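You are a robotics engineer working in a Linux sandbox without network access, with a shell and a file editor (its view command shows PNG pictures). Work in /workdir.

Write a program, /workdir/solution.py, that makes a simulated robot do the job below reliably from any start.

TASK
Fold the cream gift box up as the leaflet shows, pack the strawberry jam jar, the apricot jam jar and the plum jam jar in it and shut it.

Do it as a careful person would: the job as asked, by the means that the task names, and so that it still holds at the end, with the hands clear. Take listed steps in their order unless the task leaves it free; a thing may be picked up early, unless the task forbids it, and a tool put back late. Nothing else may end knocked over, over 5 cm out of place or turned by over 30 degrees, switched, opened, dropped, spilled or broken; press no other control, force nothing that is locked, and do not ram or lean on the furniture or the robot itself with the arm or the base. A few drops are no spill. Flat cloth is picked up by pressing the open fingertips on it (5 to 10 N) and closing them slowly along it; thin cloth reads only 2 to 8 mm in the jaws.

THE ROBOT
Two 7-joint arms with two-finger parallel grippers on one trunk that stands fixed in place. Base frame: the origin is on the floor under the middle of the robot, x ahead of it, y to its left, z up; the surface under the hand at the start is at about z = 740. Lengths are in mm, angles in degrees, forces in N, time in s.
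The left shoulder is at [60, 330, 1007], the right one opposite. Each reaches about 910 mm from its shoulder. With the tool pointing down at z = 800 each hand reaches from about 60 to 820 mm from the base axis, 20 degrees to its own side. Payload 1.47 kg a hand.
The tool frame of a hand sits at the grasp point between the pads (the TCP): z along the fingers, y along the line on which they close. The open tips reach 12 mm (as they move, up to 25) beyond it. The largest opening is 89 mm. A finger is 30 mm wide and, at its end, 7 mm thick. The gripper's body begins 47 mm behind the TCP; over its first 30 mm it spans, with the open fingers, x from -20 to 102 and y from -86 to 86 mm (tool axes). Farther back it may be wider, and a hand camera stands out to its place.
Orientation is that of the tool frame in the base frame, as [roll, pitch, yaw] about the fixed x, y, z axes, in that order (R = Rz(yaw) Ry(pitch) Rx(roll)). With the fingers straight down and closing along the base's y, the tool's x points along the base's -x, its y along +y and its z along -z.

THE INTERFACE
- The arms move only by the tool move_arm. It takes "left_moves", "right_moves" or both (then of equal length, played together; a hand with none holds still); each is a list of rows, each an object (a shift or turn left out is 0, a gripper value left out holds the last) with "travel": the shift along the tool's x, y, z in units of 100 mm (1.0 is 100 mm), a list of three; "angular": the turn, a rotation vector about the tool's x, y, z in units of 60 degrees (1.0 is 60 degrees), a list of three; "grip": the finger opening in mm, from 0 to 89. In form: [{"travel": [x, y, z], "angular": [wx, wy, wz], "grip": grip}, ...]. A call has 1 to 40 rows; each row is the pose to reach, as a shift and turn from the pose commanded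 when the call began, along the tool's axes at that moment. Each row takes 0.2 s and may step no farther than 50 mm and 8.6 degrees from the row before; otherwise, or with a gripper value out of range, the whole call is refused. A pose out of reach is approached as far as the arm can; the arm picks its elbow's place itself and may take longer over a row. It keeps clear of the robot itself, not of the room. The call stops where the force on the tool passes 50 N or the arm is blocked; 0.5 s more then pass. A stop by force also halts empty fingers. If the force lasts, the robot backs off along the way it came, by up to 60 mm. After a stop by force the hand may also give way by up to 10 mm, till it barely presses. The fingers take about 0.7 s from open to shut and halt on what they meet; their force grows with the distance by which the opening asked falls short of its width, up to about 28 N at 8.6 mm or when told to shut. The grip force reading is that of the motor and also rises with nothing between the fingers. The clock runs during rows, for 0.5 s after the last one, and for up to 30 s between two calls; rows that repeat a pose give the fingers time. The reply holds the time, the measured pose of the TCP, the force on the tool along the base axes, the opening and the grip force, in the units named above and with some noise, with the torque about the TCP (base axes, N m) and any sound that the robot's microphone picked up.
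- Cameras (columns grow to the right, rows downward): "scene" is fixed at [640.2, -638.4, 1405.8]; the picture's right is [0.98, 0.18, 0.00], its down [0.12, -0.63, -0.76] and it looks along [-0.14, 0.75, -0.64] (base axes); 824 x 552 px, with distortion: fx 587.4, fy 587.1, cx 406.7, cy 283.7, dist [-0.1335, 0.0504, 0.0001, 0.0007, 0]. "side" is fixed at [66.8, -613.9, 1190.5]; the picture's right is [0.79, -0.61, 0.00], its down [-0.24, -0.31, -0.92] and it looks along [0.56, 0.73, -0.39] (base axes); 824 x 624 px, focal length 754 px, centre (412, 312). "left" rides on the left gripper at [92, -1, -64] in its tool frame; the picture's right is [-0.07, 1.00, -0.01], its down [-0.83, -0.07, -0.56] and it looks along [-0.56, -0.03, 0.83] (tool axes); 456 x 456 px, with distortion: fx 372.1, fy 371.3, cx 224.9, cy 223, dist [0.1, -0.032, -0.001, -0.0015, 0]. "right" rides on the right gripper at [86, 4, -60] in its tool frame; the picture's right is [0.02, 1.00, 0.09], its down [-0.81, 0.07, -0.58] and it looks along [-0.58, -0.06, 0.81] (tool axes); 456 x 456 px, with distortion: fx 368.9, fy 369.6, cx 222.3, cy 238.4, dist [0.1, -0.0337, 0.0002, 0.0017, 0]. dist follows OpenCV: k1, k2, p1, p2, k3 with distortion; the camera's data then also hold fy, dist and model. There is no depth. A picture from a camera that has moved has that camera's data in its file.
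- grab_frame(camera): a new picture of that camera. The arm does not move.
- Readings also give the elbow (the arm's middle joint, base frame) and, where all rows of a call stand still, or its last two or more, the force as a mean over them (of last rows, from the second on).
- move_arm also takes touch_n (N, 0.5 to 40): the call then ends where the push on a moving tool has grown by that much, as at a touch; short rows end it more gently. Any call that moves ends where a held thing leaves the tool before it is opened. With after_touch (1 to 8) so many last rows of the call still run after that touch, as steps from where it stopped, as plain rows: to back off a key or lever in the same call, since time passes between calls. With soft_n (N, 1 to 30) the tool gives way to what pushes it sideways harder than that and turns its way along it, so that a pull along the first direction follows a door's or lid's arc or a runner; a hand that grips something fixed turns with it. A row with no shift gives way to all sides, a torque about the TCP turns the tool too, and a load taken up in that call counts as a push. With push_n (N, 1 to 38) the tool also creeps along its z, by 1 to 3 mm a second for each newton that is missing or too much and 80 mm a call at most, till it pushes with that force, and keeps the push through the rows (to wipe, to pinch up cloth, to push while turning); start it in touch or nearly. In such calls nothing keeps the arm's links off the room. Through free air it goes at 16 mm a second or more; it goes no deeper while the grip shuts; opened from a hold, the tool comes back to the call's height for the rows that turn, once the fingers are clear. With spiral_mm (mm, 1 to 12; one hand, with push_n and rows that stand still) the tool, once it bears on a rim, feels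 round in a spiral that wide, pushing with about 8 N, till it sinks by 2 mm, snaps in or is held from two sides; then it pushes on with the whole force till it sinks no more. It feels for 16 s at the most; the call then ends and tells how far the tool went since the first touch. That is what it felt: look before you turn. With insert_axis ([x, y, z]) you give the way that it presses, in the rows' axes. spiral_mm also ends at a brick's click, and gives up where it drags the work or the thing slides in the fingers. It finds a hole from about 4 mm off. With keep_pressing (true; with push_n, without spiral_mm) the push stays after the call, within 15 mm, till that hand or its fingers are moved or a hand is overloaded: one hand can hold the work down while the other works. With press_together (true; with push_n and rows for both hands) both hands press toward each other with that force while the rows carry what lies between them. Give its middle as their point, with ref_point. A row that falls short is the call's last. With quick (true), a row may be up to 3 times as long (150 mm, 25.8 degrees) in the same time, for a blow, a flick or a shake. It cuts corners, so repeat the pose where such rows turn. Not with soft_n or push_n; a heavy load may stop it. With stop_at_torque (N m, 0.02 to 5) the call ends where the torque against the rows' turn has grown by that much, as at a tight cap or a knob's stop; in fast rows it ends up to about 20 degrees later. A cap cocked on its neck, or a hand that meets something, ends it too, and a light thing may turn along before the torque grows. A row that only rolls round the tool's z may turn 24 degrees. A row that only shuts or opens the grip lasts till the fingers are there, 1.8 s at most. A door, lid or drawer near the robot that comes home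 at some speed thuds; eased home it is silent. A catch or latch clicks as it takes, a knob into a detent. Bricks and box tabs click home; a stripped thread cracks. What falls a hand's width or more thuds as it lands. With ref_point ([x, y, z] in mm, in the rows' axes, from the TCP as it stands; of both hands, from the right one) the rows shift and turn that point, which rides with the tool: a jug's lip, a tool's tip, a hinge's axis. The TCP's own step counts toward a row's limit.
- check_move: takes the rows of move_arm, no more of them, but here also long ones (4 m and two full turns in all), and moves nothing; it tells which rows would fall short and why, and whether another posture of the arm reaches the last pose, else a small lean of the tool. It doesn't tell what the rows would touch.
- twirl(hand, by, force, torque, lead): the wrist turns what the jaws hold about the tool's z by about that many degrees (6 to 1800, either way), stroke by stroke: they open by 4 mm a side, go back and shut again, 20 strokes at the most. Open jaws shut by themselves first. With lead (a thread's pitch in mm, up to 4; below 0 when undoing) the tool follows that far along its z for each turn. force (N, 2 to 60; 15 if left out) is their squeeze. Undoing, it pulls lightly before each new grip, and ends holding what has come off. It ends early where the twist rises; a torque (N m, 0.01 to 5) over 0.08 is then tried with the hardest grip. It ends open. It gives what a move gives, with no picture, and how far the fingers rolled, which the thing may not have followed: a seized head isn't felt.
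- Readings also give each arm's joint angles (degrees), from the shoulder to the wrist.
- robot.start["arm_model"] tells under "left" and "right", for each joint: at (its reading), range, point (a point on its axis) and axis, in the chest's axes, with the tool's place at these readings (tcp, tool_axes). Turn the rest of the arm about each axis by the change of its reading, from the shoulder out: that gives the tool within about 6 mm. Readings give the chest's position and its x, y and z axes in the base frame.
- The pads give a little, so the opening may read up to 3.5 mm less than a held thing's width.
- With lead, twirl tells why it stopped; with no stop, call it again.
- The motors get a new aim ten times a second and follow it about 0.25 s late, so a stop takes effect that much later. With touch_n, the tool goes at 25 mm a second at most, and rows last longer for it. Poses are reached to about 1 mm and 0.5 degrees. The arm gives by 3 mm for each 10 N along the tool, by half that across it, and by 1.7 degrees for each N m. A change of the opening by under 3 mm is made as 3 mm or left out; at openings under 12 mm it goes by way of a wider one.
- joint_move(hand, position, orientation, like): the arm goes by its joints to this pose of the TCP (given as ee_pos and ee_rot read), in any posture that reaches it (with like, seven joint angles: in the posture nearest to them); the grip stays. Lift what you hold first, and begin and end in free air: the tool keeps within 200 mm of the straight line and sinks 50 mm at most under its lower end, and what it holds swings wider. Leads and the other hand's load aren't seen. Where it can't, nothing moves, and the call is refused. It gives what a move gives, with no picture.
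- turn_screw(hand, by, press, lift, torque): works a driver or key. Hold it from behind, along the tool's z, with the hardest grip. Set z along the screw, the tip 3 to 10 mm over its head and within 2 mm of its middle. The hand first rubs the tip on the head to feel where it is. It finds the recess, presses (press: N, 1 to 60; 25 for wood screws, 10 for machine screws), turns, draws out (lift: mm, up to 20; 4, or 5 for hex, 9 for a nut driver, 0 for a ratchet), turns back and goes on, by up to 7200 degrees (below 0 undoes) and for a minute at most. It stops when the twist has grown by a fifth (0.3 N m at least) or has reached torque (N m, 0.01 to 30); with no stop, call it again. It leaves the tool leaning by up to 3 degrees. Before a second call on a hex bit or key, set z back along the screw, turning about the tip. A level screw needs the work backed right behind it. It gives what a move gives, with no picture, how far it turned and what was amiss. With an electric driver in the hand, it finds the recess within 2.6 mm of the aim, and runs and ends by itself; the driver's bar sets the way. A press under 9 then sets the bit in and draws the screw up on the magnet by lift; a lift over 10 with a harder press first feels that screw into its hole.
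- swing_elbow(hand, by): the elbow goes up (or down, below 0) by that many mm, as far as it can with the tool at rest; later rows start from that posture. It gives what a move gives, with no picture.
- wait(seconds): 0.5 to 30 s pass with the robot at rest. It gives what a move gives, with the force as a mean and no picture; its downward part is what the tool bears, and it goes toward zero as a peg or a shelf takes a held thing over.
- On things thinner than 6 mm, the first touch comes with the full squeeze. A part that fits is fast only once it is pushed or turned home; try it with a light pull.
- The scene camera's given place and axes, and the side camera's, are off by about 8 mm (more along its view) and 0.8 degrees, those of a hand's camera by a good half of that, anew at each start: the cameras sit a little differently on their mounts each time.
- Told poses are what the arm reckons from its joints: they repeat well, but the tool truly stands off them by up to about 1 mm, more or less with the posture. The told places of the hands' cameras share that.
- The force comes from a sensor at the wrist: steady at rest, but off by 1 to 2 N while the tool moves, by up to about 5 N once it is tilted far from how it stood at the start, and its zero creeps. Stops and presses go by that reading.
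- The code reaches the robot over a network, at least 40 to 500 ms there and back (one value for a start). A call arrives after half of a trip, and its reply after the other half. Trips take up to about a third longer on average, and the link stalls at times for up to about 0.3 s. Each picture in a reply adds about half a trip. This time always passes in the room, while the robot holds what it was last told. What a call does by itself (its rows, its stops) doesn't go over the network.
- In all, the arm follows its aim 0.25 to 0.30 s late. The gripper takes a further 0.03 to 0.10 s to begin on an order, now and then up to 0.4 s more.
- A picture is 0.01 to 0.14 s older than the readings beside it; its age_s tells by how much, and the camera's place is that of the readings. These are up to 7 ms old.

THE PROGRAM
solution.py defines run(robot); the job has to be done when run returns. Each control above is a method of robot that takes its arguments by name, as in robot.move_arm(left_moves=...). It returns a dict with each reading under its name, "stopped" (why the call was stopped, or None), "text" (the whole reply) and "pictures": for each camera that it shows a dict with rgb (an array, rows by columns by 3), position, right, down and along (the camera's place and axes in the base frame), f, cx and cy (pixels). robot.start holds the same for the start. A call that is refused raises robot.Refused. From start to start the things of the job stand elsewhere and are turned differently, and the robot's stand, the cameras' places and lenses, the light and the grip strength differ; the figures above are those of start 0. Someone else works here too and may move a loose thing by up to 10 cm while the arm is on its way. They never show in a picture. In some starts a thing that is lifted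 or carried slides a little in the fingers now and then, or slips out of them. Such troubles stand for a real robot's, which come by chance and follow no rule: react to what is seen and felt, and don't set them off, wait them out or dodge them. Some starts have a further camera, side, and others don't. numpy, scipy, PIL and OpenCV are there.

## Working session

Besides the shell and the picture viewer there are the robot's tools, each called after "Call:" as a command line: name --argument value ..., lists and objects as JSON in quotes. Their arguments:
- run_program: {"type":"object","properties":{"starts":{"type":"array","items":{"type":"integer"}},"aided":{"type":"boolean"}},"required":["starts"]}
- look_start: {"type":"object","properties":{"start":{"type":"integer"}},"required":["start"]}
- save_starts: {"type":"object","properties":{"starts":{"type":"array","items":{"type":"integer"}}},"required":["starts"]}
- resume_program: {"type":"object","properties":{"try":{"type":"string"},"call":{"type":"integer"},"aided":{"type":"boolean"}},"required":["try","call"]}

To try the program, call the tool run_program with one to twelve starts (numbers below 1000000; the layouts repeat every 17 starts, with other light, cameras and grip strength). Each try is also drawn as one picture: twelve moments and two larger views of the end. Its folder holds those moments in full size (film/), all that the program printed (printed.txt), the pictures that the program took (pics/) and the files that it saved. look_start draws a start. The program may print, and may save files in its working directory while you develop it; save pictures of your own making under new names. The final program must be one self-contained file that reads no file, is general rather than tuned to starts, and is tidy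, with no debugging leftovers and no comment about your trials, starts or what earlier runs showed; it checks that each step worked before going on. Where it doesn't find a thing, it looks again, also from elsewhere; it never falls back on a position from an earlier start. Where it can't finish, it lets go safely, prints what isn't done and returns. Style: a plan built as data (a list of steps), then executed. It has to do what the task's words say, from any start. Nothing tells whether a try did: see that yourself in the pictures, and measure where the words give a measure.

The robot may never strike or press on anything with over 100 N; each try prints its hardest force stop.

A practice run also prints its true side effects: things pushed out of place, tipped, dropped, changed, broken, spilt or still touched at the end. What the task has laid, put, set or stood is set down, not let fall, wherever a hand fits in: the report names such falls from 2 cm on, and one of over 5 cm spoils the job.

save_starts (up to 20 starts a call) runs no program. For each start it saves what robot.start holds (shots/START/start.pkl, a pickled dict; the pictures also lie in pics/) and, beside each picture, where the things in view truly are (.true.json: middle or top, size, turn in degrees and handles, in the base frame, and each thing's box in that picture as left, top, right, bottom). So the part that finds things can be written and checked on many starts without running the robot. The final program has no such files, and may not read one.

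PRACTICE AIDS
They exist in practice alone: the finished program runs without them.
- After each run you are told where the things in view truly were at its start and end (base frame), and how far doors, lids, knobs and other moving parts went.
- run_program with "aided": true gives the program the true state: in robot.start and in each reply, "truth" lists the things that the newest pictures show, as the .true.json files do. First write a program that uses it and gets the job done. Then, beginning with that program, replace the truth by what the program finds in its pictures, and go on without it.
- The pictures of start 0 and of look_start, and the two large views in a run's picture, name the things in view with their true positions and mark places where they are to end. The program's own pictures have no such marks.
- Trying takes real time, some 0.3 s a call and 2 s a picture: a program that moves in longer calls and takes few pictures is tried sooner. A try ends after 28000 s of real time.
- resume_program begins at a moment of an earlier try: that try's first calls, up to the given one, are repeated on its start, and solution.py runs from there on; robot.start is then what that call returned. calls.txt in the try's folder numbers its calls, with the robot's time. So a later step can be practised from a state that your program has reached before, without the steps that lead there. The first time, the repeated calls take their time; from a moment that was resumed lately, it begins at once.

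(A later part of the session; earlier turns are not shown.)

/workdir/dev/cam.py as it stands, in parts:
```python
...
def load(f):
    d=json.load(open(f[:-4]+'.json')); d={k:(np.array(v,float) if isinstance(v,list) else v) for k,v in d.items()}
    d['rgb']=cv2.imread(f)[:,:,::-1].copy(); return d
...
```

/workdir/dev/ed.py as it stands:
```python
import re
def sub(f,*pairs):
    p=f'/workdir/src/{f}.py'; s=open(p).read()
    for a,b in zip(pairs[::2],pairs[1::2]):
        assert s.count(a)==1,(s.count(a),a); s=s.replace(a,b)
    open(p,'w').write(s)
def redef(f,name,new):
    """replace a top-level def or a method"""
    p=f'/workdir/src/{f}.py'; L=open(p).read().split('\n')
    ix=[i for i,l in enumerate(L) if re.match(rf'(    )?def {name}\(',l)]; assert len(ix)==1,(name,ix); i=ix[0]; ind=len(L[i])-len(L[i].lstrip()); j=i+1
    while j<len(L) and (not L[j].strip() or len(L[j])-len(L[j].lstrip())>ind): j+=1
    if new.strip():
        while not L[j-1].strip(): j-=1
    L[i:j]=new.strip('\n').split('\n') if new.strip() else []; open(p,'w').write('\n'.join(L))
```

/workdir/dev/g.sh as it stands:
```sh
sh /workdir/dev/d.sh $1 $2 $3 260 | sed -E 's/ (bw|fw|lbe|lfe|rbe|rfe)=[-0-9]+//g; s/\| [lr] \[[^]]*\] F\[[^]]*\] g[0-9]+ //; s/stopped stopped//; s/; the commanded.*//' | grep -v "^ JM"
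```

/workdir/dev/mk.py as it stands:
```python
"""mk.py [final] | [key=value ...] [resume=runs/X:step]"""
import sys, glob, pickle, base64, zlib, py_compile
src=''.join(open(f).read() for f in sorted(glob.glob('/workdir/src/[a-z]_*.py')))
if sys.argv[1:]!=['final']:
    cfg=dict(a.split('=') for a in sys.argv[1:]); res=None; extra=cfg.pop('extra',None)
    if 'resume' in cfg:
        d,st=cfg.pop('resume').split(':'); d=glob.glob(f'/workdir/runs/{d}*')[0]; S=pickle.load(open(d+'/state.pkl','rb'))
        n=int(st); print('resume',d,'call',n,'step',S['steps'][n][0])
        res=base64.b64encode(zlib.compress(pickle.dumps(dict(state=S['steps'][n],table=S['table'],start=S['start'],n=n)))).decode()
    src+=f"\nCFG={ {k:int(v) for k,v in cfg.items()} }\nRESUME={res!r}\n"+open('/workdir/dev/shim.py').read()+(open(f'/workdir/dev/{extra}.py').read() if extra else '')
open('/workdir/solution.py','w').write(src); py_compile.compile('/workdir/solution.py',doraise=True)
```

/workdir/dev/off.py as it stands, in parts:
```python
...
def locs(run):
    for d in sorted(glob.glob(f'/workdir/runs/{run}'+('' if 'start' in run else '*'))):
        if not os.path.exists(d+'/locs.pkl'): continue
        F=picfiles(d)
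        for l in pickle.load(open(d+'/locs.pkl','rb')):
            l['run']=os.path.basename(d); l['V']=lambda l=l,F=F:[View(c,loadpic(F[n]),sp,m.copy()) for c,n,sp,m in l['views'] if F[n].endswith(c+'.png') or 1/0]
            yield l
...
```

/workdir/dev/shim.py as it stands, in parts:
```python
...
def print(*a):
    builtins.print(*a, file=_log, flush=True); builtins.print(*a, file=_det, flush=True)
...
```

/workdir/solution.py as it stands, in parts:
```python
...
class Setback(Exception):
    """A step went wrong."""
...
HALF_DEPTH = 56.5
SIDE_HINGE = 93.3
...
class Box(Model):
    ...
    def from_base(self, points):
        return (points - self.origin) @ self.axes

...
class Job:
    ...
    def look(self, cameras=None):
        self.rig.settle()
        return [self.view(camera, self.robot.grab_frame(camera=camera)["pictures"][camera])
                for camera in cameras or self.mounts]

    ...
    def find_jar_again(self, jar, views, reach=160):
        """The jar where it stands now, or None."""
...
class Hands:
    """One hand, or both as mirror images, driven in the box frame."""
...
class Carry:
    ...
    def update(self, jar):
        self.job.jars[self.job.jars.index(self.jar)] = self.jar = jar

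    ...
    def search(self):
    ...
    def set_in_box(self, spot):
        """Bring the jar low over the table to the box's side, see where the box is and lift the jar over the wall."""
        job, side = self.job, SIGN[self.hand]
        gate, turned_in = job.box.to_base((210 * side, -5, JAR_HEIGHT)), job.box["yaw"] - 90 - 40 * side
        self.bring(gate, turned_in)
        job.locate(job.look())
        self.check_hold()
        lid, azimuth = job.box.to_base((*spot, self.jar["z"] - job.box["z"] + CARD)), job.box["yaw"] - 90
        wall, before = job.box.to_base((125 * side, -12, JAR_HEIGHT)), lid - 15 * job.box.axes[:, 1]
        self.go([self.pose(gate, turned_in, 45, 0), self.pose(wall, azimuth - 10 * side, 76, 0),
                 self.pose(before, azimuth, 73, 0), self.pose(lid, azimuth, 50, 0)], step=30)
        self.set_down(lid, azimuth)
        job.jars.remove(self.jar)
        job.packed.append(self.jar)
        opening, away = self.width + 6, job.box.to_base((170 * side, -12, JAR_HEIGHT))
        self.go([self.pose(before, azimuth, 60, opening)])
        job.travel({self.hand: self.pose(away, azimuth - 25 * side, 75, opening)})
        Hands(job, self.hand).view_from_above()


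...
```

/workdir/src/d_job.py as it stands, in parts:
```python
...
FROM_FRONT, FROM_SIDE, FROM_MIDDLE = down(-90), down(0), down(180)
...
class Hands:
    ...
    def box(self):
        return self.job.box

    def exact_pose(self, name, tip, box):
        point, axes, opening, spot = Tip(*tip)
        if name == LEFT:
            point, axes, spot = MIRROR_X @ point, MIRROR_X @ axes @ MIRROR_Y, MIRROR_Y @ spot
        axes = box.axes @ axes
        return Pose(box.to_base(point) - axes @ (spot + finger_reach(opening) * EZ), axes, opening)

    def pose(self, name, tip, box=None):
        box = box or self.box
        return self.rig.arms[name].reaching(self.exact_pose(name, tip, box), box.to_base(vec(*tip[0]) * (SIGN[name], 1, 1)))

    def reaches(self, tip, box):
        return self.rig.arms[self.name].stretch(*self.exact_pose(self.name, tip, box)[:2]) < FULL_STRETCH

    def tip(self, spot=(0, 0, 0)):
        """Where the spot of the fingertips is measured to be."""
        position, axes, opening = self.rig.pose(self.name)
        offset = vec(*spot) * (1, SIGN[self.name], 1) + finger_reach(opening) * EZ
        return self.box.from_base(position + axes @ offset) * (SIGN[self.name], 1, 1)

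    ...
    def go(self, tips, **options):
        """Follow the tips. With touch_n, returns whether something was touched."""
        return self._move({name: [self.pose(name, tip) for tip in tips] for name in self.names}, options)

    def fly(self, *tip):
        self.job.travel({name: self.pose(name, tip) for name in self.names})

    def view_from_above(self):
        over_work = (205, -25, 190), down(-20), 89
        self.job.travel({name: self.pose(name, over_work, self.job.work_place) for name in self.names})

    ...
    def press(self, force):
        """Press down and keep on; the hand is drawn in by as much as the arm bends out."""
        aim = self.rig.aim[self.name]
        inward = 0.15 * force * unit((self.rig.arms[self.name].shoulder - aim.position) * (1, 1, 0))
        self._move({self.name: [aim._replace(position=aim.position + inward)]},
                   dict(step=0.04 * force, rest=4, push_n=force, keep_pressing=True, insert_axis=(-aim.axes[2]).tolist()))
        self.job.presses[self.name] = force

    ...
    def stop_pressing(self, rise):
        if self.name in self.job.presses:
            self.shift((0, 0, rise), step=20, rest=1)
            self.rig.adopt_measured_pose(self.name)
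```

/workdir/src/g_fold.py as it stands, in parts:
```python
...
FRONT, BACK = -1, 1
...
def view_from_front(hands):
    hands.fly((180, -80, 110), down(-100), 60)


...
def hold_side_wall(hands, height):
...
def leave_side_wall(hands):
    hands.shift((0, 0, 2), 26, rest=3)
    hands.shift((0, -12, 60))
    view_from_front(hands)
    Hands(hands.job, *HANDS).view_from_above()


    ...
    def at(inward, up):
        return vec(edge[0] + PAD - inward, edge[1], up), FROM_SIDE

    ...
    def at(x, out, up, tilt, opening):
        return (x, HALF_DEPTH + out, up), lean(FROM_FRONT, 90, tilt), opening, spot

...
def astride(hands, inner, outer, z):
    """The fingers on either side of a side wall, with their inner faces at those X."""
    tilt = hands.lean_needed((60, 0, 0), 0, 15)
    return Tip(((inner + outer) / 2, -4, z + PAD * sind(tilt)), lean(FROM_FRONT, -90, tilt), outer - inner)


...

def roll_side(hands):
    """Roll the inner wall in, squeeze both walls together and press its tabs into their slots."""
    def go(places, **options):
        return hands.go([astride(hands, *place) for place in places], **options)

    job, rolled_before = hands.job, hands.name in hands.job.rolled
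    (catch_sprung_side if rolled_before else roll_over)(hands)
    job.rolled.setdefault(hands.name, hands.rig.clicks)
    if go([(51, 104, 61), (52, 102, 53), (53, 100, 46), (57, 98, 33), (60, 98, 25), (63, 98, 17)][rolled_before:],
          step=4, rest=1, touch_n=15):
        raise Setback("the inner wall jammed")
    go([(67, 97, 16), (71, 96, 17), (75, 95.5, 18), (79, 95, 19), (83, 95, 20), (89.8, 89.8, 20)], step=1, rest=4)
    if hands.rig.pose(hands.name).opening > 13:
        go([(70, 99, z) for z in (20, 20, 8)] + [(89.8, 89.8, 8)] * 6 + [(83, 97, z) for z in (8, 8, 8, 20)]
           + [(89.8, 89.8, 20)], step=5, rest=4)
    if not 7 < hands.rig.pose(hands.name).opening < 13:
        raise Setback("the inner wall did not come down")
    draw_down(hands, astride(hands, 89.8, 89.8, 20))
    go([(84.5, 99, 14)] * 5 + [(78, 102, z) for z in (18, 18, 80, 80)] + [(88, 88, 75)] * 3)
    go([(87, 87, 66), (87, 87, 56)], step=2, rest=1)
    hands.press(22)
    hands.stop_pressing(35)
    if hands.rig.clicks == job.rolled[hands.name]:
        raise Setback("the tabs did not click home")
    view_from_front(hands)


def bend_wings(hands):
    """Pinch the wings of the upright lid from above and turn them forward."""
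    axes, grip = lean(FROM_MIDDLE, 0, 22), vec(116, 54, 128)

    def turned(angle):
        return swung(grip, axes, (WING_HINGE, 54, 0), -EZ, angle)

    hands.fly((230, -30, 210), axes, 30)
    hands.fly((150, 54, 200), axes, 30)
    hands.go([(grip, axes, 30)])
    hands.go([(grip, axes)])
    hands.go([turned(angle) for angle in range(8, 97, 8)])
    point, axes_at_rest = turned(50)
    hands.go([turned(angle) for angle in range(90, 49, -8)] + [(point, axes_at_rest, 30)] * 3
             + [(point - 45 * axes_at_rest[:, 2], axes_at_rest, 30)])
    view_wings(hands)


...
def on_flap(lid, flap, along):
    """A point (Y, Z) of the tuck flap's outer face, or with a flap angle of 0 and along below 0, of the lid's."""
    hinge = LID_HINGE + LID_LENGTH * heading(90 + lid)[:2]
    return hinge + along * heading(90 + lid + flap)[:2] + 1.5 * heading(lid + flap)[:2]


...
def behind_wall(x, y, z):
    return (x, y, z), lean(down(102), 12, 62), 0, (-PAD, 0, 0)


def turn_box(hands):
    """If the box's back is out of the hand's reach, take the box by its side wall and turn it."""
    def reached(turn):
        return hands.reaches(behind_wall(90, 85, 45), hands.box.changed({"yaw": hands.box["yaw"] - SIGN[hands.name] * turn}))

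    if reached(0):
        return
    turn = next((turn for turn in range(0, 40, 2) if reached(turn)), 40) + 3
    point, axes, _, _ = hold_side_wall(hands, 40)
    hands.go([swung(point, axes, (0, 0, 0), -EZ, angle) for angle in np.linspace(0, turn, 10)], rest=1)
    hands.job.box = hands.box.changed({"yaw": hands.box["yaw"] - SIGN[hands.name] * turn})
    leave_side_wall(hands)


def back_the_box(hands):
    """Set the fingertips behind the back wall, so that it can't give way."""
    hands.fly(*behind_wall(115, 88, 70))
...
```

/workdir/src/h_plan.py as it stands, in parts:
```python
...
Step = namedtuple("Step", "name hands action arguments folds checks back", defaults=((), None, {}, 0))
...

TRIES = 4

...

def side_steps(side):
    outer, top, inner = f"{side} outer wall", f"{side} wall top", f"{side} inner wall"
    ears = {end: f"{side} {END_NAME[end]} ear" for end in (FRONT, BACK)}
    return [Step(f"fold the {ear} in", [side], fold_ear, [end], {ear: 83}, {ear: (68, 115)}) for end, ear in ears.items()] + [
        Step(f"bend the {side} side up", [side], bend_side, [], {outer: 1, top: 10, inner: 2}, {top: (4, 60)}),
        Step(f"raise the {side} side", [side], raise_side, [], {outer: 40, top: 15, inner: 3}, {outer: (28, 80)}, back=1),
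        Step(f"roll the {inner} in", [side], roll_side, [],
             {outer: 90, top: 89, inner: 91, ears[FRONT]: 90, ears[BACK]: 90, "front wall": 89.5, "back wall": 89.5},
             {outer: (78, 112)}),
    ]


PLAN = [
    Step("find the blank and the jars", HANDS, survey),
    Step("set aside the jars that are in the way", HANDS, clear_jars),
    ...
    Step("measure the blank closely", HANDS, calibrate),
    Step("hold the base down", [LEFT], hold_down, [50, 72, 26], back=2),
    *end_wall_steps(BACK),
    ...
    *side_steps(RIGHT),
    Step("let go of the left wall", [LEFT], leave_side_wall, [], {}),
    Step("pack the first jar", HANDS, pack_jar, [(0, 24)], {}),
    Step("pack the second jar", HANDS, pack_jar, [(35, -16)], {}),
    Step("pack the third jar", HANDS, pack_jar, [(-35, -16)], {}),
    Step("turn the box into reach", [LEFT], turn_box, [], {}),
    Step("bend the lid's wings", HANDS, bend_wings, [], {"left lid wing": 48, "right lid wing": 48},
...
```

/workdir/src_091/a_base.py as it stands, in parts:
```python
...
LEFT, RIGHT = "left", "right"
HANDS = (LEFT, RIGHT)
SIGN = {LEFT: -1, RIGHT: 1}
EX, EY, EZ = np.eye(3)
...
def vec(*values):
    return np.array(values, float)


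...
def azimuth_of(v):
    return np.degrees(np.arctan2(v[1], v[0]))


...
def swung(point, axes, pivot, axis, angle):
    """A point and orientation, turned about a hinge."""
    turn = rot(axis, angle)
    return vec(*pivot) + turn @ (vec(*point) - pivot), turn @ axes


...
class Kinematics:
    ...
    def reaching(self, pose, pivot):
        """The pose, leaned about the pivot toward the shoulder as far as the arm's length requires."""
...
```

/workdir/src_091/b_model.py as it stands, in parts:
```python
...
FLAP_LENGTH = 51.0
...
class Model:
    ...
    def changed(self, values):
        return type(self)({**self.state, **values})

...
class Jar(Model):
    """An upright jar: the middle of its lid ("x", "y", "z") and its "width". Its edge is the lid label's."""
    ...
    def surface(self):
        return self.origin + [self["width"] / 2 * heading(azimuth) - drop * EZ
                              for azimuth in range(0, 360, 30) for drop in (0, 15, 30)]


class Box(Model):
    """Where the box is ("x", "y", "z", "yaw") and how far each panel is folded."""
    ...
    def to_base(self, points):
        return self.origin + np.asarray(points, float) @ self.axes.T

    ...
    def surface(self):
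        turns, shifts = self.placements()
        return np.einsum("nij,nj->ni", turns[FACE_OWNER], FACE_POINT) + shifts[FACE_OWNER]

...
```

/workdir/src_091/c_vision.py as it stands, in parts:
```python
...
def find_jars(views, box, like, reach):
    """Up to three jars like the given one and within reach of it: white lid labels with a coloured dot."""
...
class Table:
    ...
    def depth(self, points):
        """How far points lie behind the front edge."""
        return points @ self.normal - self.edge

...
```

```bash
cd /workdir && python3 - <<'EOF'
import sys; sys.path.insert(0,'/workdir/dev')
from ed import *
sub('g_fold','''    go([(87, 87, 66), (87, 87, 56)], step=2, rest=1)
    hands.press(22)
    hands.stop_pressing(35)
''','''    press_on_wall(hands)
''','''def roll_side(hands):''','''def press_on_wall(hands):
    hands.go([astride(hands, 87, 87, z) for z in (66, 56)], step=2, rest=1)
    hands.press(27)
    hands.stop_pressing(35)


def roll_side(hands):''','''def bend_wings(hands):''','''def reseat_wall(hands):
    """Press a wall home again that the holding fingers may have squeezed up."""
    hands.fly(*astride(hands, 88, 88, 85))
    press_on_wall(hands)
    view_from_front(hands)
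    hands.view_from_above()


def bend_wings(hands):''')
sub('h_plan','TRIES = 4','TRIES = 6','[50, 72, 26]','[50, 72, 30]',
'''leave_side_wall, [], {}),
''','''leave_side_wall, [], {}),
    Step("press the left wall home", [LEFT], reseat_wall, [], {}),
''')
EOF
awk 'length>120{print FILENAME": "$0}' src/*.py
```

```text
src/a_base.py: HAND_BODY = [(0, 0, -85, 58), (-45, 0, -95, 30), (90, 0, -80, 32), (55, 0, -110, 20), (0, 0, -150, 45), (0, 0, -210, 45)]
src/d_job.py:         things = cKDTree(np.vstack([thing.surface() for thing in (self.box, *self.jars, *self.packed) if thing is not load]))
src/d_job.py:         middle = [pose._replace(position=point) for pose, point in zip([start] + path, np.linspace(a, b, len(path) + 1))]
src/d_job.py:                  if self.table.depth(seen.origin) > 0 and all(np.linalg.norm(seen.origin - other) > 20 for other in others)]
src/d_job.py:         return self.rig.arms[name].reaching(self.exact_pose(name, tip, box), box.to_base(vec(*tip[0]) * (SIGN[name], 1, 1)))
src/d_job.py:         distance = np.linalg.norm((self.pose(self.name, (point, FROM_FRONT)).position - self.rig.arms[self.name].shoulder)[:2])
src/d_job.py:                    dict(step=0.04 * force, rest=4, push_n=force, keep_pressing=True, insert_axis=(-aim.axes[2]).tolist()))
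src/e_prepare.py:         reach = np.hstack([np.linalg.norm(placed(WRISTS[hand]) - job.rig.arms[hand].shoulder, axis=2) for hand in HANDS])
src/g_fold.py:     hands.go([at(116, -50), at(126, -34), at(131, -16), at(129, 0), at(123, 13), at(113, 24, 15), at(97, 32, 17, inside),
src/g_fold.py:         edge = on_flap(np.interp(flap, (start, start + 15, start + 50, 104), (lid, lid + 3, lid - 4, 12)), flap, FLAP_LENGTH)
src/g_fold.py:         return hands.reaches(behind_wall(90, 85, 45), hands.box.changed({"yaw": hands.box["yaw"] - SIGN[hands.name] * turn}))
src/g_fold.py:         tilt, opening = (azimuth_of(span), np.linalg.norm(span)) if azimuth_of(span) > 0 else (0, np.clip(span[0], 42, 50))
src/h_plan.py:     return [Step(f"fold the {ear} in", [side], fold_ear, [end], {ear: 83}, {ear: (68, 115)}) for end, ear in ears.items()] + [
src/h_plan.py:         Step(f"raise the {side} side", [side], raise_side, [], {outer: 40, top: 15, inner: 3}, {outer: (28, 80)}, back=1),
```

```bash
cd /workdir && python3 - <<'EOF'
import sys; sys.path.insert(0,'/workdir/dev')
from ed import *
sub('a_base','(55, 0, -110, 20), (0, 0, -150, 45)','(55, 0, -110, 20),\n             (0, 0, -150, 45)')
sub('d_job','''        things = cKDTree(np.vstack([thing.surface() for thing in (self.box, *self.jars, *self.packed) if thing is not load]))
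''','''        things = cKDTree(np.vstack([thing.surface() for thing in (self.box, *self.jars, *self.packed)
                                    if thing is not load]))
''','''        middle = [pose._replace(position=point) for pose, point in zip([start] + path, np.linspace(a, b, len(path) + 1))]
''','''        points = np.linspace(a, b, len(path) + 1)
        middle = [pose._replace(position=point) for pose, point in zip([start] + path, points)]
''','''if self.table.depth(seen.origin) > 0 and all(''','''if self.table.depth(seen.origin) > 0
                 and all(''',
'''        return self.rig.arms[name].reaching(self.exact_pose(name, tip, box), box.to_base(vec(*tip[0]) * (SIGN[name], 1, 1)))
''','''        pivot = box.to_base(vec(*tip[0]) * (SIGN[name], 1, 1))
        return self.rig.arms[name].reaching(self.exact_pose(name, tip, box), pivot)
''','''        distance = np.linalg.norm((self.pose(self.name, (point, FROM_FRONT)).position - self.rig.arms[self.name].shoulder)[:2])
        return np.interp(distance, (''','''        offset = self.pose(self.name, (point, FROM_FRONT)).position - self.rig.arms[self.name].shoulder
        return np.interp(np.linalg.norm(offset[:2]), (''',
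'''keep_pressing=True, insert_axis''','''keep_pressing=True,
                        insert_axis''')
sub('e_prepare','''axis=2) for hand in HANDS])''','''axis=2)
                           for hand in HANDS])''')
sub('g_fold','''at(113, 24, 15), at(97, 32, 17, inside),
              at(80, 41, 18, inside), at(64, 38, 18, inside), at(59, 29, 18, inside)], step=14, rest=1)''',
'''at(113, 24, 15),
              at(97, 32, 17, inside), at(80, 41, 18, inside), at(64, 38, 18, inside), at(59, 29, 18, inside)],
             step=14, rest=1)''',
'''        edge = on_flap(np.interp(flap, (start, start + 15, start + 50, 104), (lid, lid + 3, lid - 4, 12)), flap, FLAP_LENGTH)
''','''        lid_by_then = np.interp(flap, (start, start + 15, start + 50, 104), (lid, lid + 3, lid - 4, 12))
        edge = on_flap(lid_by_then, flap, FLAP_LENGTH)
''','''        tilt, opening = (azimuth_of(span), np.linalg.norm(span)) if azimuth_of(span) > 0 else (0, np.clip(span[0], 42, 50))
''','''        tilt = max(azimuth_of(span), 0)
        opening = np.linalg.norm(span) if tilt else np.clip(span[0], 42, 50)
''')
redef('g_fold','turn_box','''def turn_box(hands):
    """If the box's back is out of the hand's reach, take the box by its side wall and turn it."""
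    def turned(angle):
        return hands.box.changed({"yaw": hands.box["yaw"] - SIGN[hands.name] * angle})

    def reached(angle):
        return hands.reaches(behind_wall(90, 85, 45), turned(angle))

    if reached(0):
        return
    turn = next((angle for angle in range(0, 40, 2) if reached(angle)), 40) + 3
    point, axes, _, _ = hold_side_wall(hands, 40)
    hands.go([swung(point, axes, (0, 0, 0), -EZ, angle) for angle in np.linspace(0, turn, 10)], rest=1)
    hands.job.box = turned(turn)
    leave_side_wall(hands)
''')
redef('h_plan','side_steps','''def side_steps(side):
    outer, top, inner = f"{side} outer wall", f"{side} wall top", f"{side} inner wall"
    front_ear, back_ear = f"{side} front ear", f"{side} back ear"
    return [
        Step(f"fold the {front_ear} in", [side], fold_ear, [FRONT], {front_ear: 83}, {front_ear: (68, 115)}),
        Step(f"fold the {back_ear} in", [side], fold_ear, [BACK], {back_ear: 83}, {back_ear: (68, 115)}),
        Step(f"bend the {side} side up", [side], bend_side, [], {outer: 1, top: 10, inner: 2}, {top: (4, 60)}),
        Step(f"raise the {side} side", [side], raise_side, [], {outer: 40, top: 15, inner: 3},
             {outer: (28, 80)}, back=1),
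        Step(f"roll the {inner} in", [side], roll_side, [],
             {outer: 90, top: 89, inner: 91, front_ear: 90, back_ear: 90, "front wall": 89.5, "back wall": 89.5},
             {outer: (78, 112)}),
    ]
''')
EOF
awk 'length>120{print FILENAME": "$0}' src/*.py; python3 dev/mk.py; sed -n 22,60p src/h_plan.py; cd dev; cat > t28.py <<'EOF'
from off import *
for d in sorted(glob.glob('/workdir/runs/'+sys.argv[1]+'_*')):
    S=pickle.load(open(d+'/state.pkl','rb'))['steps']; packed=[Jar(j) for j in S[max(S)][1]['packed']]; L=list(locs(os.path.basename(d))); out=[]
    for k,w in enumerate(('first','second','third')):
        l=[l for l in L if w in l['step']][-1]; V=l['V'](); b=Box(l['got'])
        F=find_jars(V,b,packed[k],160)
        out.append(' '.join('%.0f'%min([np.linalg.norm(f.origin-p.origin) for f in F]+[99]) for p in packed[:k+1]))
    print(os.path.basename(d),' | '.join(out))
EOF
python3 t28.py 091
```

```text
    ears = {f"{side} {END_NAME[end]} ear": -43 for side in HANDS}
    return Step(f"fold the {wall} upright", [RIGHT], action, [], {wall: 98, "lid": 0, **ears}, {wall: (84, 120)})


def side_steps(side):
    outer, top, inner = f"{side} outer wall", f"{side} wall top", f"{side} inner wall"
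    front_ear, back_ear = f"{side} front ear", f"{side} back ear"
    return [
        Step(f"fold the {front_ear} in", [side], fold_ear, [FRONT], {front_ear: 83}, {front_ear: (68, 115)}),
        Step(f"fold the {back_ear} in", [side], fold_ear, [BACK], {back_ear: 83}, {back_ear: (68, 115)}),
        Step(f"bend the {side} side up", [side], bend_side, [], {outer: 1, top: 10, inner: 2}, {top: (4, 60)}),
        Step(f"raise the {side} side", [side], raise_side, [], {outer: 40, top: 15, inner: 3},
             {outer: (28, 80)}, back=1),
        Step(f"roll the {inner} in", [side], roll_side, [],
             {outer: 90, top: 89, inner: 91, front_ear: 90, back_ear: 90, "front wall": 89.5, "back wall": 89.5},
             {outer: (78, 112)}),
    ]


PLAN = [
    Step("find the blank and the jars", HANDS, survey),
    Step("set aside the jars that are in the way", HANDS, clear_jars),
    Step("slide the blank to the work place", [RIGHT], slide_blank, back=1),
    Step("measure the blank closely", HANDS, calibrate),
    Step("hold the base down", [LEFT], hold_down, [50, 72, 30], back=2),
    *end_wall_steps(BACK),
    *end_wall_steps(FRONT),
    Step("hold the left side down", [LEFT], hold_down, [184, 85, 28]),
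    overbend_step(BACK, crease_back_wall),
    overbend_step(FRONT, crease_front_wall),
    Step("hold the base between the walls", [RIGHT], hold_inside),
    Step("let go of the left side", [LEFT], leave_hold, [0], {"back wall": 89}, {"back wall": (70, 110)}),
    *side_steps(LEFT),
    Step("hold the left wall", [LEFT], hold_side_wall, [30]),
    Step("let go of the base", [RIGHT], leave_hold, [130], {}),
    *side_steps(RIGHT),
    Step("let go of the left wall", [LEFT], leave_side_wall, [], {}),
    Step("press the left wall home", [LEFT], reseat_wall, [], {}),
    Step("pack the first jar", HANDS, pack_jar, [(0, 24)], {}),
091_start34 1 | 2 1 | 2 2 3
091_start37 1 | 1 1 | 1 2 1
091_start38 1 | 2 1 | 2 1 1
091_start39 1 | 1 1 | 1 1 1
091_start40 1 | 1 1 | 1 1 1
091_start42 1 | 2 1 | 1 1 1
091_start47 1 | 1 1 | 1 2 1
091_start50 1 | 2 1 | 2 2 1
```

```bash
cd /workdir && python3 - <<'EOF'
import sys; sys.path.insert(0,'/workdir/dev')
from ed import *
sub('f_jars','''        job.jars.remove(self.jar)
        job.packed.append(self.jar)
''','','''        Hands(job, self.hand).view_from_above()
''','''        self.check_packed()

    def check_packed(self):
        job = self.job
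        Hands(job, self.hand).view_from_above()
        self.update(job.find_jar_again(self.jar, job.look()) or self.search())
        if np.any(np.abs(job.box.from_base(self.jar.origin)[:2]) > (SIDE_HINGE, HALF_DEPTH)):
            raise Setback("the jar does not stand in the box")
        job.jars.remove(self.jar)
        job.packed.append(self.jar)
''')
EOF
python3 dev/names.py | grep -v "unused local"; python3 dev/mk.py final; wc -l solution.py; grep -nE "truth|open\(|pickle|CFG|RESUME|start [0-9]|run [0-9]" solution.py; grep -n "print(" solution.py; cp solution.py dev/final_092.py; cp -r src src_092
```

```text
unused {'crease_wing'}
unused methods []
long lines []
1964 solution.py
1956:        print(f"Could not {step.name}: {trouble}.")
1960:            print("Not done:", "; ".join(step.name for step in PLAN[index:]) + ".")
1964:    print("The box is folded, packed and shut.")
```

Call:
run_program --starts '[1701,3402,5107,6809,8510,10211,11912,13614,15315,17013]'

```text
start 1701: the program ran to its end; ended at 1241 s after 785 calls; force stops 0; side effects: none; picture: runs/092_start1701/film.png
truly, at the start (base frame, mm): cream gift box middle [474.0, -67.0, 737.0], turned -167.0 degrees; strawberry jam jar middle [620.0, 97.0, 754.0], turned -87.0 degrees; cream gift box inside top [475.0, -71.0, 738.0], turned -167.0 degrees; apricot jam jar middle [505.0, 171.0, 754.0], turned 65.0 degrees; plum jam jar middle [455.0, 208.0, 754.0], turned -17.0 degrees; cream gift box right back ear middle [381.0, -175.0, 737.0], turned to -0.0 degrees (shut 90.0, open 0.0); cream gift box back wall middle [493.0, -151.0, 737.0], turned to 0.0 degrees (shut 90.0, open 0.0); cream gift box right lid wing middle [411.0, -257.0, 737.0], turned to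 0.0 degrees (shut 90.0, open 0.0); cream gift box lid middle [512.0, -233.0, 737.0], turned to -0.0 degrees (shut 90.0, open 0.0); cream gift box right outer wall middle [354.0, -95.0, 737.0], turned to -0.0 degrees (shut 90.0, open 0.0); cream gift box right wall top middle [323.0, -102.0, 737.0], turned to -0.0 degrees (shut 90.0, open 0.0); cream gift box right inner wall middle [292.0, -109.0, 737.0], turned to -0.0 degrees (shut 90.0, open 0.0); cream gift box tuck flap middle [530.0, -311.0, 737.0], turned to 0.0 degrees (shut 90.0, open 0.0); cream gift box left back ear middle [605.0, -124.0, 737.0], turned to -0.0 degrees (shut 90.0, open 0.0); cream gift box right front ear middle [343.0, -11.0, 737.0], turned to 0.0 degrees (shut 90.0, open 0.0); cream gift box left lid wing middle [613.0, -210.0, 737.0], turned to 0.0 degrees (shut 90.0, open 0.0)
truly, at the end (base frame, mm): cream gift box middle [446.0, 17.0, 737.0], turned -86.0 degrees; cream gift box right wall top middle [452.0, -73.0, 795.0], turned to 92.7 degrees (shut 90.0, open 0.0); cream gift box right front ear middle [420.0, -75.0, 765.0], turned to 89.5 degrees (shut 90.0, open 0.0); cream gift box right lid wing middle [452.0, -65.0, 772.0], turned to 89.8 degrees (shut 90.0, open 0.0); cream gift box right outer wall middle [452.0, -76.0, 766.0], turned to 89.5 degrees (shut 90.0, open 0.0); cream gift box right inner wall middle [452.0, -69.0, 766.0], turned to 86.5 degrees (shut 90.0, open 0.0); cream gift box left wall top middle [440.0, 107.0, 795.0], turned to 92.8 degrees (shut 90.0, open 0.0); cream gift box lid middle [446.0, 17.0, 793.0], turned to 90.5 degrees (shut 90.0, open 0.0); cream gift box tuck flap middle [392.0, 14.0, 766.0], turned to 89.1 degrees (shut 90.0, open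 0.0); cream gift box front wall middle [389.0, 13.0, 765.0], turned to 89.2 degrees (shut 90.0, open 0.0); cream gift box left outer wall middle [440.0, 111.0, 766.0], turned to 89.5 degrees (shut 90.0, open 0.0); cream gift box left lid wing middle [441.0, 99.0, 772.0], turned to 89.9 degrees (shut 90.0, open 0.0); cream gift box left inner wall middle [440.0, 103.0, 766.0], turned to 86.5 degrees (shut 90.0, open 0.0); cream gift box back wall middle [502.0, 21.0, 766.0], turned to 91.2 degrees (shut 90.0, open 0.0); new cartridge middle [513.0, -393.0, 774.0], turned -44.0 degrees; cartridge middle [574.0, -356.0, 774.0], turned -99.0 degrees
truly, parts that move: cream gift box right back ear turns from 90 (shut) to 0 (open) degrees: -0 at the start, -78.8 to 155.8 on the way, 89.5 at the end; cream gift box back wall turns from 90 (shut) to 0 (open) degrees: 0 at the start, 0 to 163.2 on the way, 91.2 at the end; cream gift box right lid wing turns from 90 (shut) to 0 (open) degrees: 0 at the start, -1.9 to 170.6 on the way, 89.8 at the end; cream gift box lid turns from 90 (shut) to 0 (open) degrees: -0 at the start, -1.4 to 90.5 on the way, 90.5 at the end; cream gift box right outer wall turns from 90 (shut) to 0 (open) degrees: -0 at the start, -0.3 to 90.4 on the way, 89.5 at the end; cream gift box right wall top turns from 90 (shut) to 0 (open) degrees: -0 at the start, -0 to 99.3 on the way, 92.7 at the end; cream gift box right inner wall turns from 90 (shut) to 0 (open) degrees: -0 at the start, -0 to 109.5 on the way, 86.5 at the end; cream gift box tuck flap turns from 90 (shut) to 0 (open) degrees: 0 at the start, -1.4 to 107.7 on the way, 89.1 at the end
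The box is folded, packed and shut.

start 3402: the program ran to its end; ended at 1099 s after 631 calls; force stops 0; side effects: none; picture: runs/092_start3402/film.png
truly, at the start (base frame, mm): cream gift box middle [570.0, -127.0, 740.0], turned -76.0 degrees; strawberry jam jar middle [673.0, 277.0, 759.0], turned 6.0 degrees; cream gift box inside top [574.0, -126.0, 741.0], turned -76.0 degrees; apricot jam jar middle [625.0, 189.0, 759.0], turned -159.0 degrees; plum jam jar middle [490.0, 185.0, 759.0], turned 67.0 degrees; cream gift box front wall middle [487.0, -147.0, 740.0], turned to 0.0 degrees (shut 90.0, open 0.0); cream gift box left front ear middle [461.0, -35.0, 740.0], turned to -0.0 degrees (shut 90.0, open 0.0); cream gift box left outer wall middle [541.0, -8.0, 740.0], turned to -0.0 degrees (shut 90.0, open 0.0); cream gift box right front ear middle [515.0, -258.0, 740.0], turned to -0.0 degrees (shut 90.0, open 0.0); cream gift box left wall top middle [533.0, 24.0, 740.0], turned to 0.0 degrees (shut 90.0, open 0.0); cream gift box left inner wall middle [526.0, 55.0, 740.0], turned to 0.0 degrees (shut 90.0, open 0.0); cream gift box right outer wall middle [599.0, -246.0, 740.0], turned to -0.0 degrees (shut 90.0, open 0.0); cream gift box back wall middle [653.0, -106.0, 740.0], turned to -0.0 degrees (shut 90.0, open 0.0); cream gift box left back ear middle [624.0, 5.0, 740.0], turned to 0.0 degrees (shut 90.0, open 0.0); cream gift box right wall top middle [606.0, -277.0, 740.0], turned to 0.0 degrees (shut 90.0, open 0.0); cream gift box right back ear middle [679.0, -218.0, 740.0], turned to 0.0 degrees (shut 90.0, open 0.0)
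truly, at the end (base frame, mm): cream gift box middle [481.0, -57.0, 740.0], turned -95.0 degrees; cream gift box right wall top middle [473.0, -147.0, 798.0], turned to 92.8 degrees (shut 90.0, open 0.0); cream gift box right front ear middle [441.0, -144.0, 768.0], turned to 89.5 degrees (shut 90.0, open 0.0); cream gift box right lid wing middle [474.0, -138.0, 775.0], turned to 91.0 degrees (shut 90.0, open 0.0); cream gift box right outer wall middle [473.0, -150.0, 769.0], turned to 89.5 degrees (shut 90.0, open 0.0); cream gift box right inner wall middle [473.0, -143.0, 769.0], turned to 86.5 degrees (shut 90.0, open 0.0); cream gift box left wall top middle [490.0, 33.0, 798.0], turned to 92.7 degrees (shut 90.0, open 0.0); cream gift box lid middle [482.0, -57.0, 797.0], turned to 90.5 degrees (shut 90.0, open 0.0); cream gift box tuck flap middle [428.0, -52.0, 770.0], turned to 89.1 degrees (shut 90.0, open 0.0); cream gift box front wall middle [425.0, -52.0, 769.0], turned to 89.2 degrees (shut 90.0, open 0.0); cream gift box left outer wall middle [490.0, 36.0, 769.0], turned to 89.5 degrees (shut 90.0, open 0.0); cream gift box left lid wing middle [489.0, 24.0, 775.0], turned to 91.1 degrees (shut 90.0, open 0.0); cream gift box left inner wall middle [489.0, 29.0, 769.0], turned to 86.6 degrees (shut 90.0, open 0.0); cream gift box back wall middle [537.0, -62.0, 769.0], turned to 90.8 degrees (shut 90.0, open 0.0); mixer handle middle [453.0, -468.0, 757.0], turned 8.0 degrees; thrust ring middle [551.0, -423.0, 743.0], turned -82.0 degrees
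truly, parts that move: cream gift box front wall turns from 90 (shut) to 0 (open) degrees: 0 at the start, 0 to 162.1 on the way, 89.2 at the end; cream gift box left front ear turns from 90 (shut) to 0 (open) degrees: -0 at the start, -76.1 to 162.7 on the way, 89.5 at the end; cream gift box left outer wall turns from 90 (shut) to 0 (open) degrees: -0 at the start, -0 to 90.4 on the way, 89.5 at the end; cream gift box right front ear turns from 90 (shut) to 0 (open) degrees: -0 at the start, -76.1 to 158.9 on the way, 89.5 at the end; cream gift box left wall top turns from 90 (shut) to 0 (open) degrees: 0 at the start, -0.3 to 94 on the way, 92.7 at the end; cream gift box left inner wall turns from 90 (shut) to 0 (open) degrees: 0 at the start, 0 to 109.7 on the way, 86.6 at the end; cream gift box right outer wall turns from 90 (shut) to 0 (open) degrees: -0 at the start, -0 to 90.4 on the way, 89.5 at the end; cream gift box back wall turns from 90 (shut) to 0 (open) degrees: -0 at the start, -0 to 163.2 on the way, 90.8 at the end
The box is folded, packed and shut.

start 5107: the program ran to its end; ended at 691 s after 431 calls; force stops 0; side effects: jam apricot was dropped, not set down; apricot jam jar was let fall 9 cm into its place; picture: runs/092_start5107/film.png
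truly, at the start (base frame, mm): cream gift box middle [569.0, 92.0, 744.0], turned -162.0 degrees; strawberry jam jar middle [521.0, 297.0, 762.0], turned 81.0 degrees; cream gift box inside top [570.0, 89.0, 746.0], turned -162.0 degrees; apricot jam jar middle [462.0, 267.0, 762.0], turned -169.0 degrees; plum jam jar middle [683.0, 302.0, 762.0], turned -32.0 degrees; cream gift box right back ear middle [486.0, -23.0, 744.0], turned to 0.0 degrees (shut 90.0, open 0.0); cream gift box back wall middle [595.0, 11.0, 744.0], turned to -0.0 degrees (shut 90.0, open 0.0); cream gift box right outer wall middle [452.0, 54.0, 744.0], turned to -0.0 degrees (shut 90.0, open 0.0); cream gift box right lid wing middle [523.0, -102.0, 744.0], turned to 0.0 degrees (shut 90.0, open 0.0); cream gift box lid middle [621.0, -69.0, 744.0], turned to -0.0 degrees (shut 90.0, open 0.0); cream gift box right wall top middle [421.0, 44.0, 744.0], turned to 0.0 degrees (shut 90.0, open 0.0); cream gift box right inner wall middle [391.0, 34.0, 744.0], turned to 0.0 degrees (shut 90.0, open 0.0); cream gift box right front ear middle [433.0, 137.0, 744.0], turned to -0.0 degrees (shut 90.0, open 0.0); cream gift box front wall middle [542.0, 173.0, 744.0], turned to 0.0 degrees (shut 90.0, open 0.0); cream gift box tuck flap middle [646.0, -145.0, 744.0], turned to -0.0 degrees (shut 90.0, open 0.0); cream gift box left back ear middle [704.0, 48.0, 744.0], turned to 0.0 degrees (shut 90.0, open 0.0)
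truly, at the end (base frame, mm): cream gift box middle [569.0, 92.0, 745.0], turned -162.0 degrees; strawberry jam jar middle [587.0, 391.0, 762.0], turned 75.0 degrees; cream gift box inside top [570.0, 88.0, 746.0], turned -162.0 degrees; apricot jam jar middle [411.0, 397.0, 762.0], turned -90.0 degrees; plum jam jar middle [683.0, 302.0, 762.0], turned -32.0 degrees; new cartridge middle [576.0, -338.0, 782.0], turned -82.0 degrees; mixer handle middle [458.0, -293.0, 760.0], turned -31.0 degrees; cream gift box front wall middle [542.0, 173.0, 745.0], turned to 0.0 degrees (shut 90.0, open 0.0); cream gift box left front ear middle [652.0, 208.0, 745.0], turned to 0.0 degrees (shut 90.0, open 0.0); cartridge middle [725.0, -271.0, 782.0], turned -74.0 degrees; cream gift box tuck flap middle [646.0, -145.0, 745.0], turned to -0.0 degrees (shut 90.0, open 0.0); cream gift box right lid wing middle [523.0, -102.0, 745.0], turned to 0.0 degrees (shut 90.0, open 0.0); cream gift box right front ear middle [433.0, 137.0, 745.0], turned to 0.0 degrees (shut 90.0, open 0.0); cream gift box left outer wall middle [685.0, 130.0, 745.0], turned to 0.0 degrees (shut 90.0, open 0.0); thrust ring middle [509.0, -383.0, 748.0], turned -122.0 degrees; cream gift box lid middle [621.0, -69.0, 745.0], turned to 0.0 degrees (shut 90.0, open 0.0)
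truly, parts that move: cream gift box right back ear turns from 90 (shut) to 0 (open) degrees: 0 at the start, 0 to 0 on the way, 0 at the end; cream gift box back wall turns from 90 (shut) to 0 (open) degrees: -0 at the start, -0 to -0 on the way, -0 at the end; cream gift box right outer wall turns from 90 (shut) to 0 (open) degrees: -0 at the start, -0 to -0 on the way, 0 at the end; cream gift box right lid wing turns from 90 (shut) to 0 (open) degrees: 0 at the start, 0 to 0 on the way, 0 at the end; cream gift box lid turns from 90 (shut) to 0 (open) degrees: -0 at the start, -0 to -0 on the way, 0 at the end; cream gift box right wall top turns from 90 (shut) to 0 (open) degrees: 0 at the start, 0 to 0 on the way, -0 at the end; cream gift box right inner wall turns from 90 (shut) to 0 (open) degrees: 0 at the start, 0 to 0 on the way, -0 at the end; cream gift box right front ear turns from 90 (shut) to 0 (open) degrees: -0 at the start, -0 to -0 on the way, 0 at the end
Could not set aside the jars that are in the way: the jar slipped out of the fingers.
Could not set aside the jars that are in the way: a jar is no longer to be seen.
Could not set aside the jars that are in the way: a jar is no longer to be seen.
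Could not set aside the jars that are in the way: a jar is no longer to be seen.
Could not set aside the jars that are in the way: a jar is no longer to be seen.
Could not set aside the jars that are in the way: a jar is no longer to be seen.
Not done: set aside the jars that are in the way; slide the blank to the work place; measure the blank closely; hold the base down; bend the right back ear up; raise the back wall; bend the right front ear up; raise the front wall; hold the left side down; fold the back wall upright; fold the front wall upright; hold the base between the walls; let go of the left side; fold the left front ear in; fold the left back ear in; bend the left side up; raise the left side; roll the left inner wall in; hold the left wall; let go of the base; fold the right front ear in; fold the right back ear in; bend the right side up; raise the right side; roll the right inner wall in; let go of the left wall; press the left wall home; pack the first jar; pack the second jar; pack the third jar; turn the box into reach; bend the lid's wings; fold the right wing in; fold the left wing in; back the box; bend the tuck flap; shut the lid; take the hands away.

start 6809: the program ran to its end; ended at 1130 s after 731 calls; force stops 0; side effects: none; picture: runs/092_start6809/film.png
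truly, at the start (base frame, mm): cream gift box middle [494.0, -34.0, 744.0], turned 180.0 degrees; strawberry jam jar middle [441.0, 321.0, 761.0], turned -42.0 degrees; cream gift box inside top [494.0, -38.0, 745.0], turned 180.0 degrees; apricot jam jar middle [552.0, 341.0, 761.0], turned -18.0 degrees; plum jam jar middle [361.0, 333.0, 761.0], turned -52.0 degrees; cream gift box right outer wall middle [371.0, -33.0, 744.0], turned to -0.0 degrees (shut 90.0, open 0.0); cream gift box right wall top middle [339.0, -33.0, 744.0], turned to -0.0 degrees (shut 90.0, open 0.0); cream gift box right front ear middle [379.0, 51.0, 744.0], turned to 0.0 degrees (shut 90.0, open 0.0); cream gift box right inner wall middle [307.0, -33.0, 744.0], turned to -0.0 degrees (shut 90.0, open 0.0); cream gift box right back ear middle [378.0, -118.0, 744.0], turned to -0.0 degrees (shut 90.0, open 0.0); cream gift box front wall middle [494.0, 51.0, 744.0], turned to 0.0 degrees (shut 90.0, open 0.0); cream gift box back wall middle [493.0, -120.0, 744.0], turned to 0.0 degrees (shut 90.0, open 0.0); cream gift box right lid wing middle [389.0, -204.0, 744.0], turned to 0.0 degrees (shut 90.0, open 0.0); cream gift box lid middle [492.0, -204.0, 744.0], turned to -0.0 degrees (shut 90.0, open 0.0); cream gift box left outer wall middle [616.0, -35.0, 744.0], turned to -0.0 degrees (shut 90.0, open 0.0); cream gift box left front ear middle [609.0, 49.0, 744.0], turned to 0.0 degrees (shut 90.0, open 0.0)
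truly, at the end (base frame, mm): cream gift box middle [450.0, 21.0, 744.0], turned -91.0 degrees; cream gift box right wall top middle [448.0, -69.0, 802.0], turned to 92.8 degrees (shut 90.0, open 0.0); cream gift box right front ear middle [416.0, -68.0, 772.0], turned to 89.5 degrees (shut 90.0, open 0.0); cream gift box right lid wing middle [449.0, -60.0, 779.0], turned to 91.6 degrees (shut 90.0, open 0.0); cream gift box right outer wall middle [448.0, -72.0, 773.0], turned to 89.5 degrees (shut 90.0, open 0.0); cream gift box right inner wall middle [448.0, -65.0, 773.0], turned to 86.5 degrees (shut 90.0, open 0.0); cream gift box lid middle [451.0, 21.0, 800.0], turned to 91.0 degrees (shut 90.0, open 0.0); cream gift box left wall top middle [451.0, 111.0, 802.0], turned to 92.7 degrees (shut 90.0, open 0.0); cream gift box front wall middle [393.0, 22.0, 773.0], turned to 89.2 degrees (shut 90.0, open 0.0); cream gift box tuck flap middle [396.0, 22.0, 773.0], turned to 88.5 degrees (shut 90.0, open 0.0); cream gift box left outer wall middle [451.0, 115.0, 773.0], turned to 89.5 degrees (shut 90.0, open 0.0); cream gift box left lid wing middle [452.0, 103.0, 779.0], turned to 90.8 degrees (shut 90.0, open 0.0); cream gift box left inner wall middle [451.0, 108.0, 773.0], turned to 86.6 degrees (shut 90.0, open 0.0); cream gift box back wall middle [506.0, 20.0, 773.0], turned to 90.8 degrees (shut 90.0, open 0.0); thrust ring middle [404.0, -324.0, 747.0], turned -108.0 degrees; mixer handle middle [322.0, -387.0, 759.0], turned -15.0 degrees
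truly, parts that move: cream gift box right outer wall turns from 90 (shut) to 0 (open) degrees: -0 at the start, -0 to 90.4 on the way, 89.5 at the end; cream gift box right wall top turns from 90 (shut) to 0 (open) degrees: -0 at the start, -0 to 98.2 on the way, 92.8 at the end; cream gift box right front ear turns from 90 (shut) to 0 (open) degrees: 0 at the start, -76.2 to 158.5 on the way, 89.5 at the end; cream gift box right inner wall turns from 90 (shut) to 0 (open) degrees: -0 at the start, -0 to 107.2 on the way, 86.5 at the end; cream gift box right back ear turns from 90 (shut) to 0 (open) degrees: -0 at the start, -78.8 to 156.9 on the way, 89.5 at the end; cream gift box front wall turns from 90 (shut) to 0 (open) degrees: 0 at the start, 0 to 162.1 on the way, 89.2 at the end; cream gift box back wall turns from 90 (shut) to 0 (open) degrees: 0 at the start, 0 to 163 on the way, 90.8 at the end; cream gift box right lid wing turns from 90 (shut) to 0 (open) degrees: 0 at the start, -2.8 to 172 on the way, 91.6 at the end
The box is folded, packed and shut.

start 8510: the program ran to its end; ended at 962 s after 665 calls; force stops 0; side effects: none; picture: runs/092_start8510/film.png
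truly, at the start (base frame, mm): cream gift box middle [574.0, -215.0, 740.0], turned -130.0 degrees; strawberry jam jar middle [760.0, -7.0, 757.0], turned 33.0 degrees; cream gift box inside top [577.0, -217.0, 741.0], turned -130.0 degrees; apricot jam jar middle [723.0, 61.0, 757.0], turned -89.0 degrees; plum jam jar middle [851.0, 70.0, 757.0], turned -149.0 degrees; cream gift box right front ear middle [436.0, -249.0, 740.0], turned to -0.0 degrees (shut 90.0, open 0.0); cream gift box right outer wall middle [496.0, -309.0, 740.0], turned to 0.1 degrees (shut 90.0, open 0.0); cream gift box right wall top middle [475.0, -334.0, 740.0], turned to 0.0 degrees (shut 90.0, open 0.0); cream gift box right inner wall middle [455.0, -358.0, 740.0], turned to 0.0 degrees (shut 90.0, open 0.0); cream gift box front wall middle [508.0, -160.0, 740.0], turned to 0.0 degrees (shut 90.0, open 0.0); mixer handle middle [320.0, -456.0, 754.0], turned -40.0 degrees; cream gift box right back ear middle [565.0, -357.0, 740.0], turned to -0.0 degrees (shut 90.0, open 0.0); thrust ring middle [400.0, -460.0, 743.0], turned -145.0 degrees; cream gift box back wall middle [640.0, -269.0, 740.0], turned to -0.0 degrees (shut 90.0, open 0.0); cream gift box left front ear middle [582.0, -72.0, 740.0], turned to 0.0 degrees (shut 90.0, open 0.0); cartridge middle [497.0, -499.0, 777.0], turned -140.0 degrees
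truly, at the end (base frame, mm): cream gift box middle [615.0, -167.0, 740.0], turned -80.0 degrees; cream gift box right wall top middle [631.0, -256.0, 798.0], turned to 92.8 degrees (shut 90.0, open 0.0); cream gift box right front ear middle [599.0, -261.0, 768.0], turned to 89.5 degrees (shut 90.0, open 0.0); cream gift box right lid wing middle [630.0, -247.0, 774.0], turned to 90.9 degrees (shut 90.0, open 0.0); cream gift box right outer wall middle [632.0, -259.0, 769.0], turned to 89.5 degrees (shut 90.0, open 0.0); cream gift box right inner wall middle [630.0, -252.0, 769.0], turned to 86.5 degrees (shut 90.0, open 0.0); cream gift box left wall top middle [600.0, -78.0, 798.0], turned to 91.5 degrees (shut 90.0, open 0.0); cream gift box lid middle [616.0, -167.0, 796.0], turned to 91.4 degrees (shut 90.0, open 0.0); cream gift box front wall middle [559.0, -177.0, 768.0], turned to 89.2 degrees (shut 90.0, open 0.0); cream gift box tuck flap middle [562.0, -176.0, 768.0], turned to 88.1 degrees (shut 90.0, open 0.0); cream gift box left outer wall middle [599.0, -75.0, 769.0], turned to 89.5 degrees (shut 90.0, open 0.0); cream gift box left lid wing middle [602.0, -86.0, 774.0], turned to 88.9 degrees (shut 90.0, open 0.0); cream gift box left inner wall middle [600.0, -82.0, 769.0], turned to 87.8 degrees (shut 90.0, open 0.0); cream gift box back wall middle [671.0, -157.0, 769.0], turned to 90.8 degrees (shut 90.0, open 0.0); cartridge middle [497.0, -499.0, 777.0], turned -140.0 degrees; thrust ring middle [400.0, -460.0, 743.0], turned -145.0 degrees
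truly, parts that move: cream gift box right front ear turns from 90 (shut) to 0 (open) degrees: -0 at the start, -76.2 to 160.1 on the way, 89.5 at the end; cream gift box right outer wall turns from 90 (shut) to 0 (open) degrees: 0.1 at the start, -0 to 90.4 on the way, 89.5 at the end; cream gift box right wall top turns from 90 (shut) to 0 (open) degrees: 0 at the start, 0 to 99.3 on the way, 92.8 at the end; cream gift box right inner wall turns from 90 (shut) to 0 (open) degrees: 0 at the start, 0 to 109.6 on the way, 86.5 at the end; cream gift box front wall turns from 90 (shut) to 0 (open) degrees: 0 at the start, 0 to 162 on the way, 89.2 at the end; cream gift box right back ear turns from 90 (shut) to 0 (open) degrees: -0 at the start, -78.8 to 155.2 on the way, 89.5 at the end; cream gift box back wall turns from 90 (shut) to 0 (open) degrees: -0 at the start, -0 to 162.9 on the way, 90.8 at the end; cream gift box left front ear turns from 90 (shut) to 0 (open) degrees: 0 at the start, -76.2 to 164.2 on the way, 89.5 at the end
The box is folded, packed and shut.

start 10211: the program ran to its end; ended at 1169 s after 722 calls; force stops 0; side effects: none; picture: runs/092_start10211/film.png
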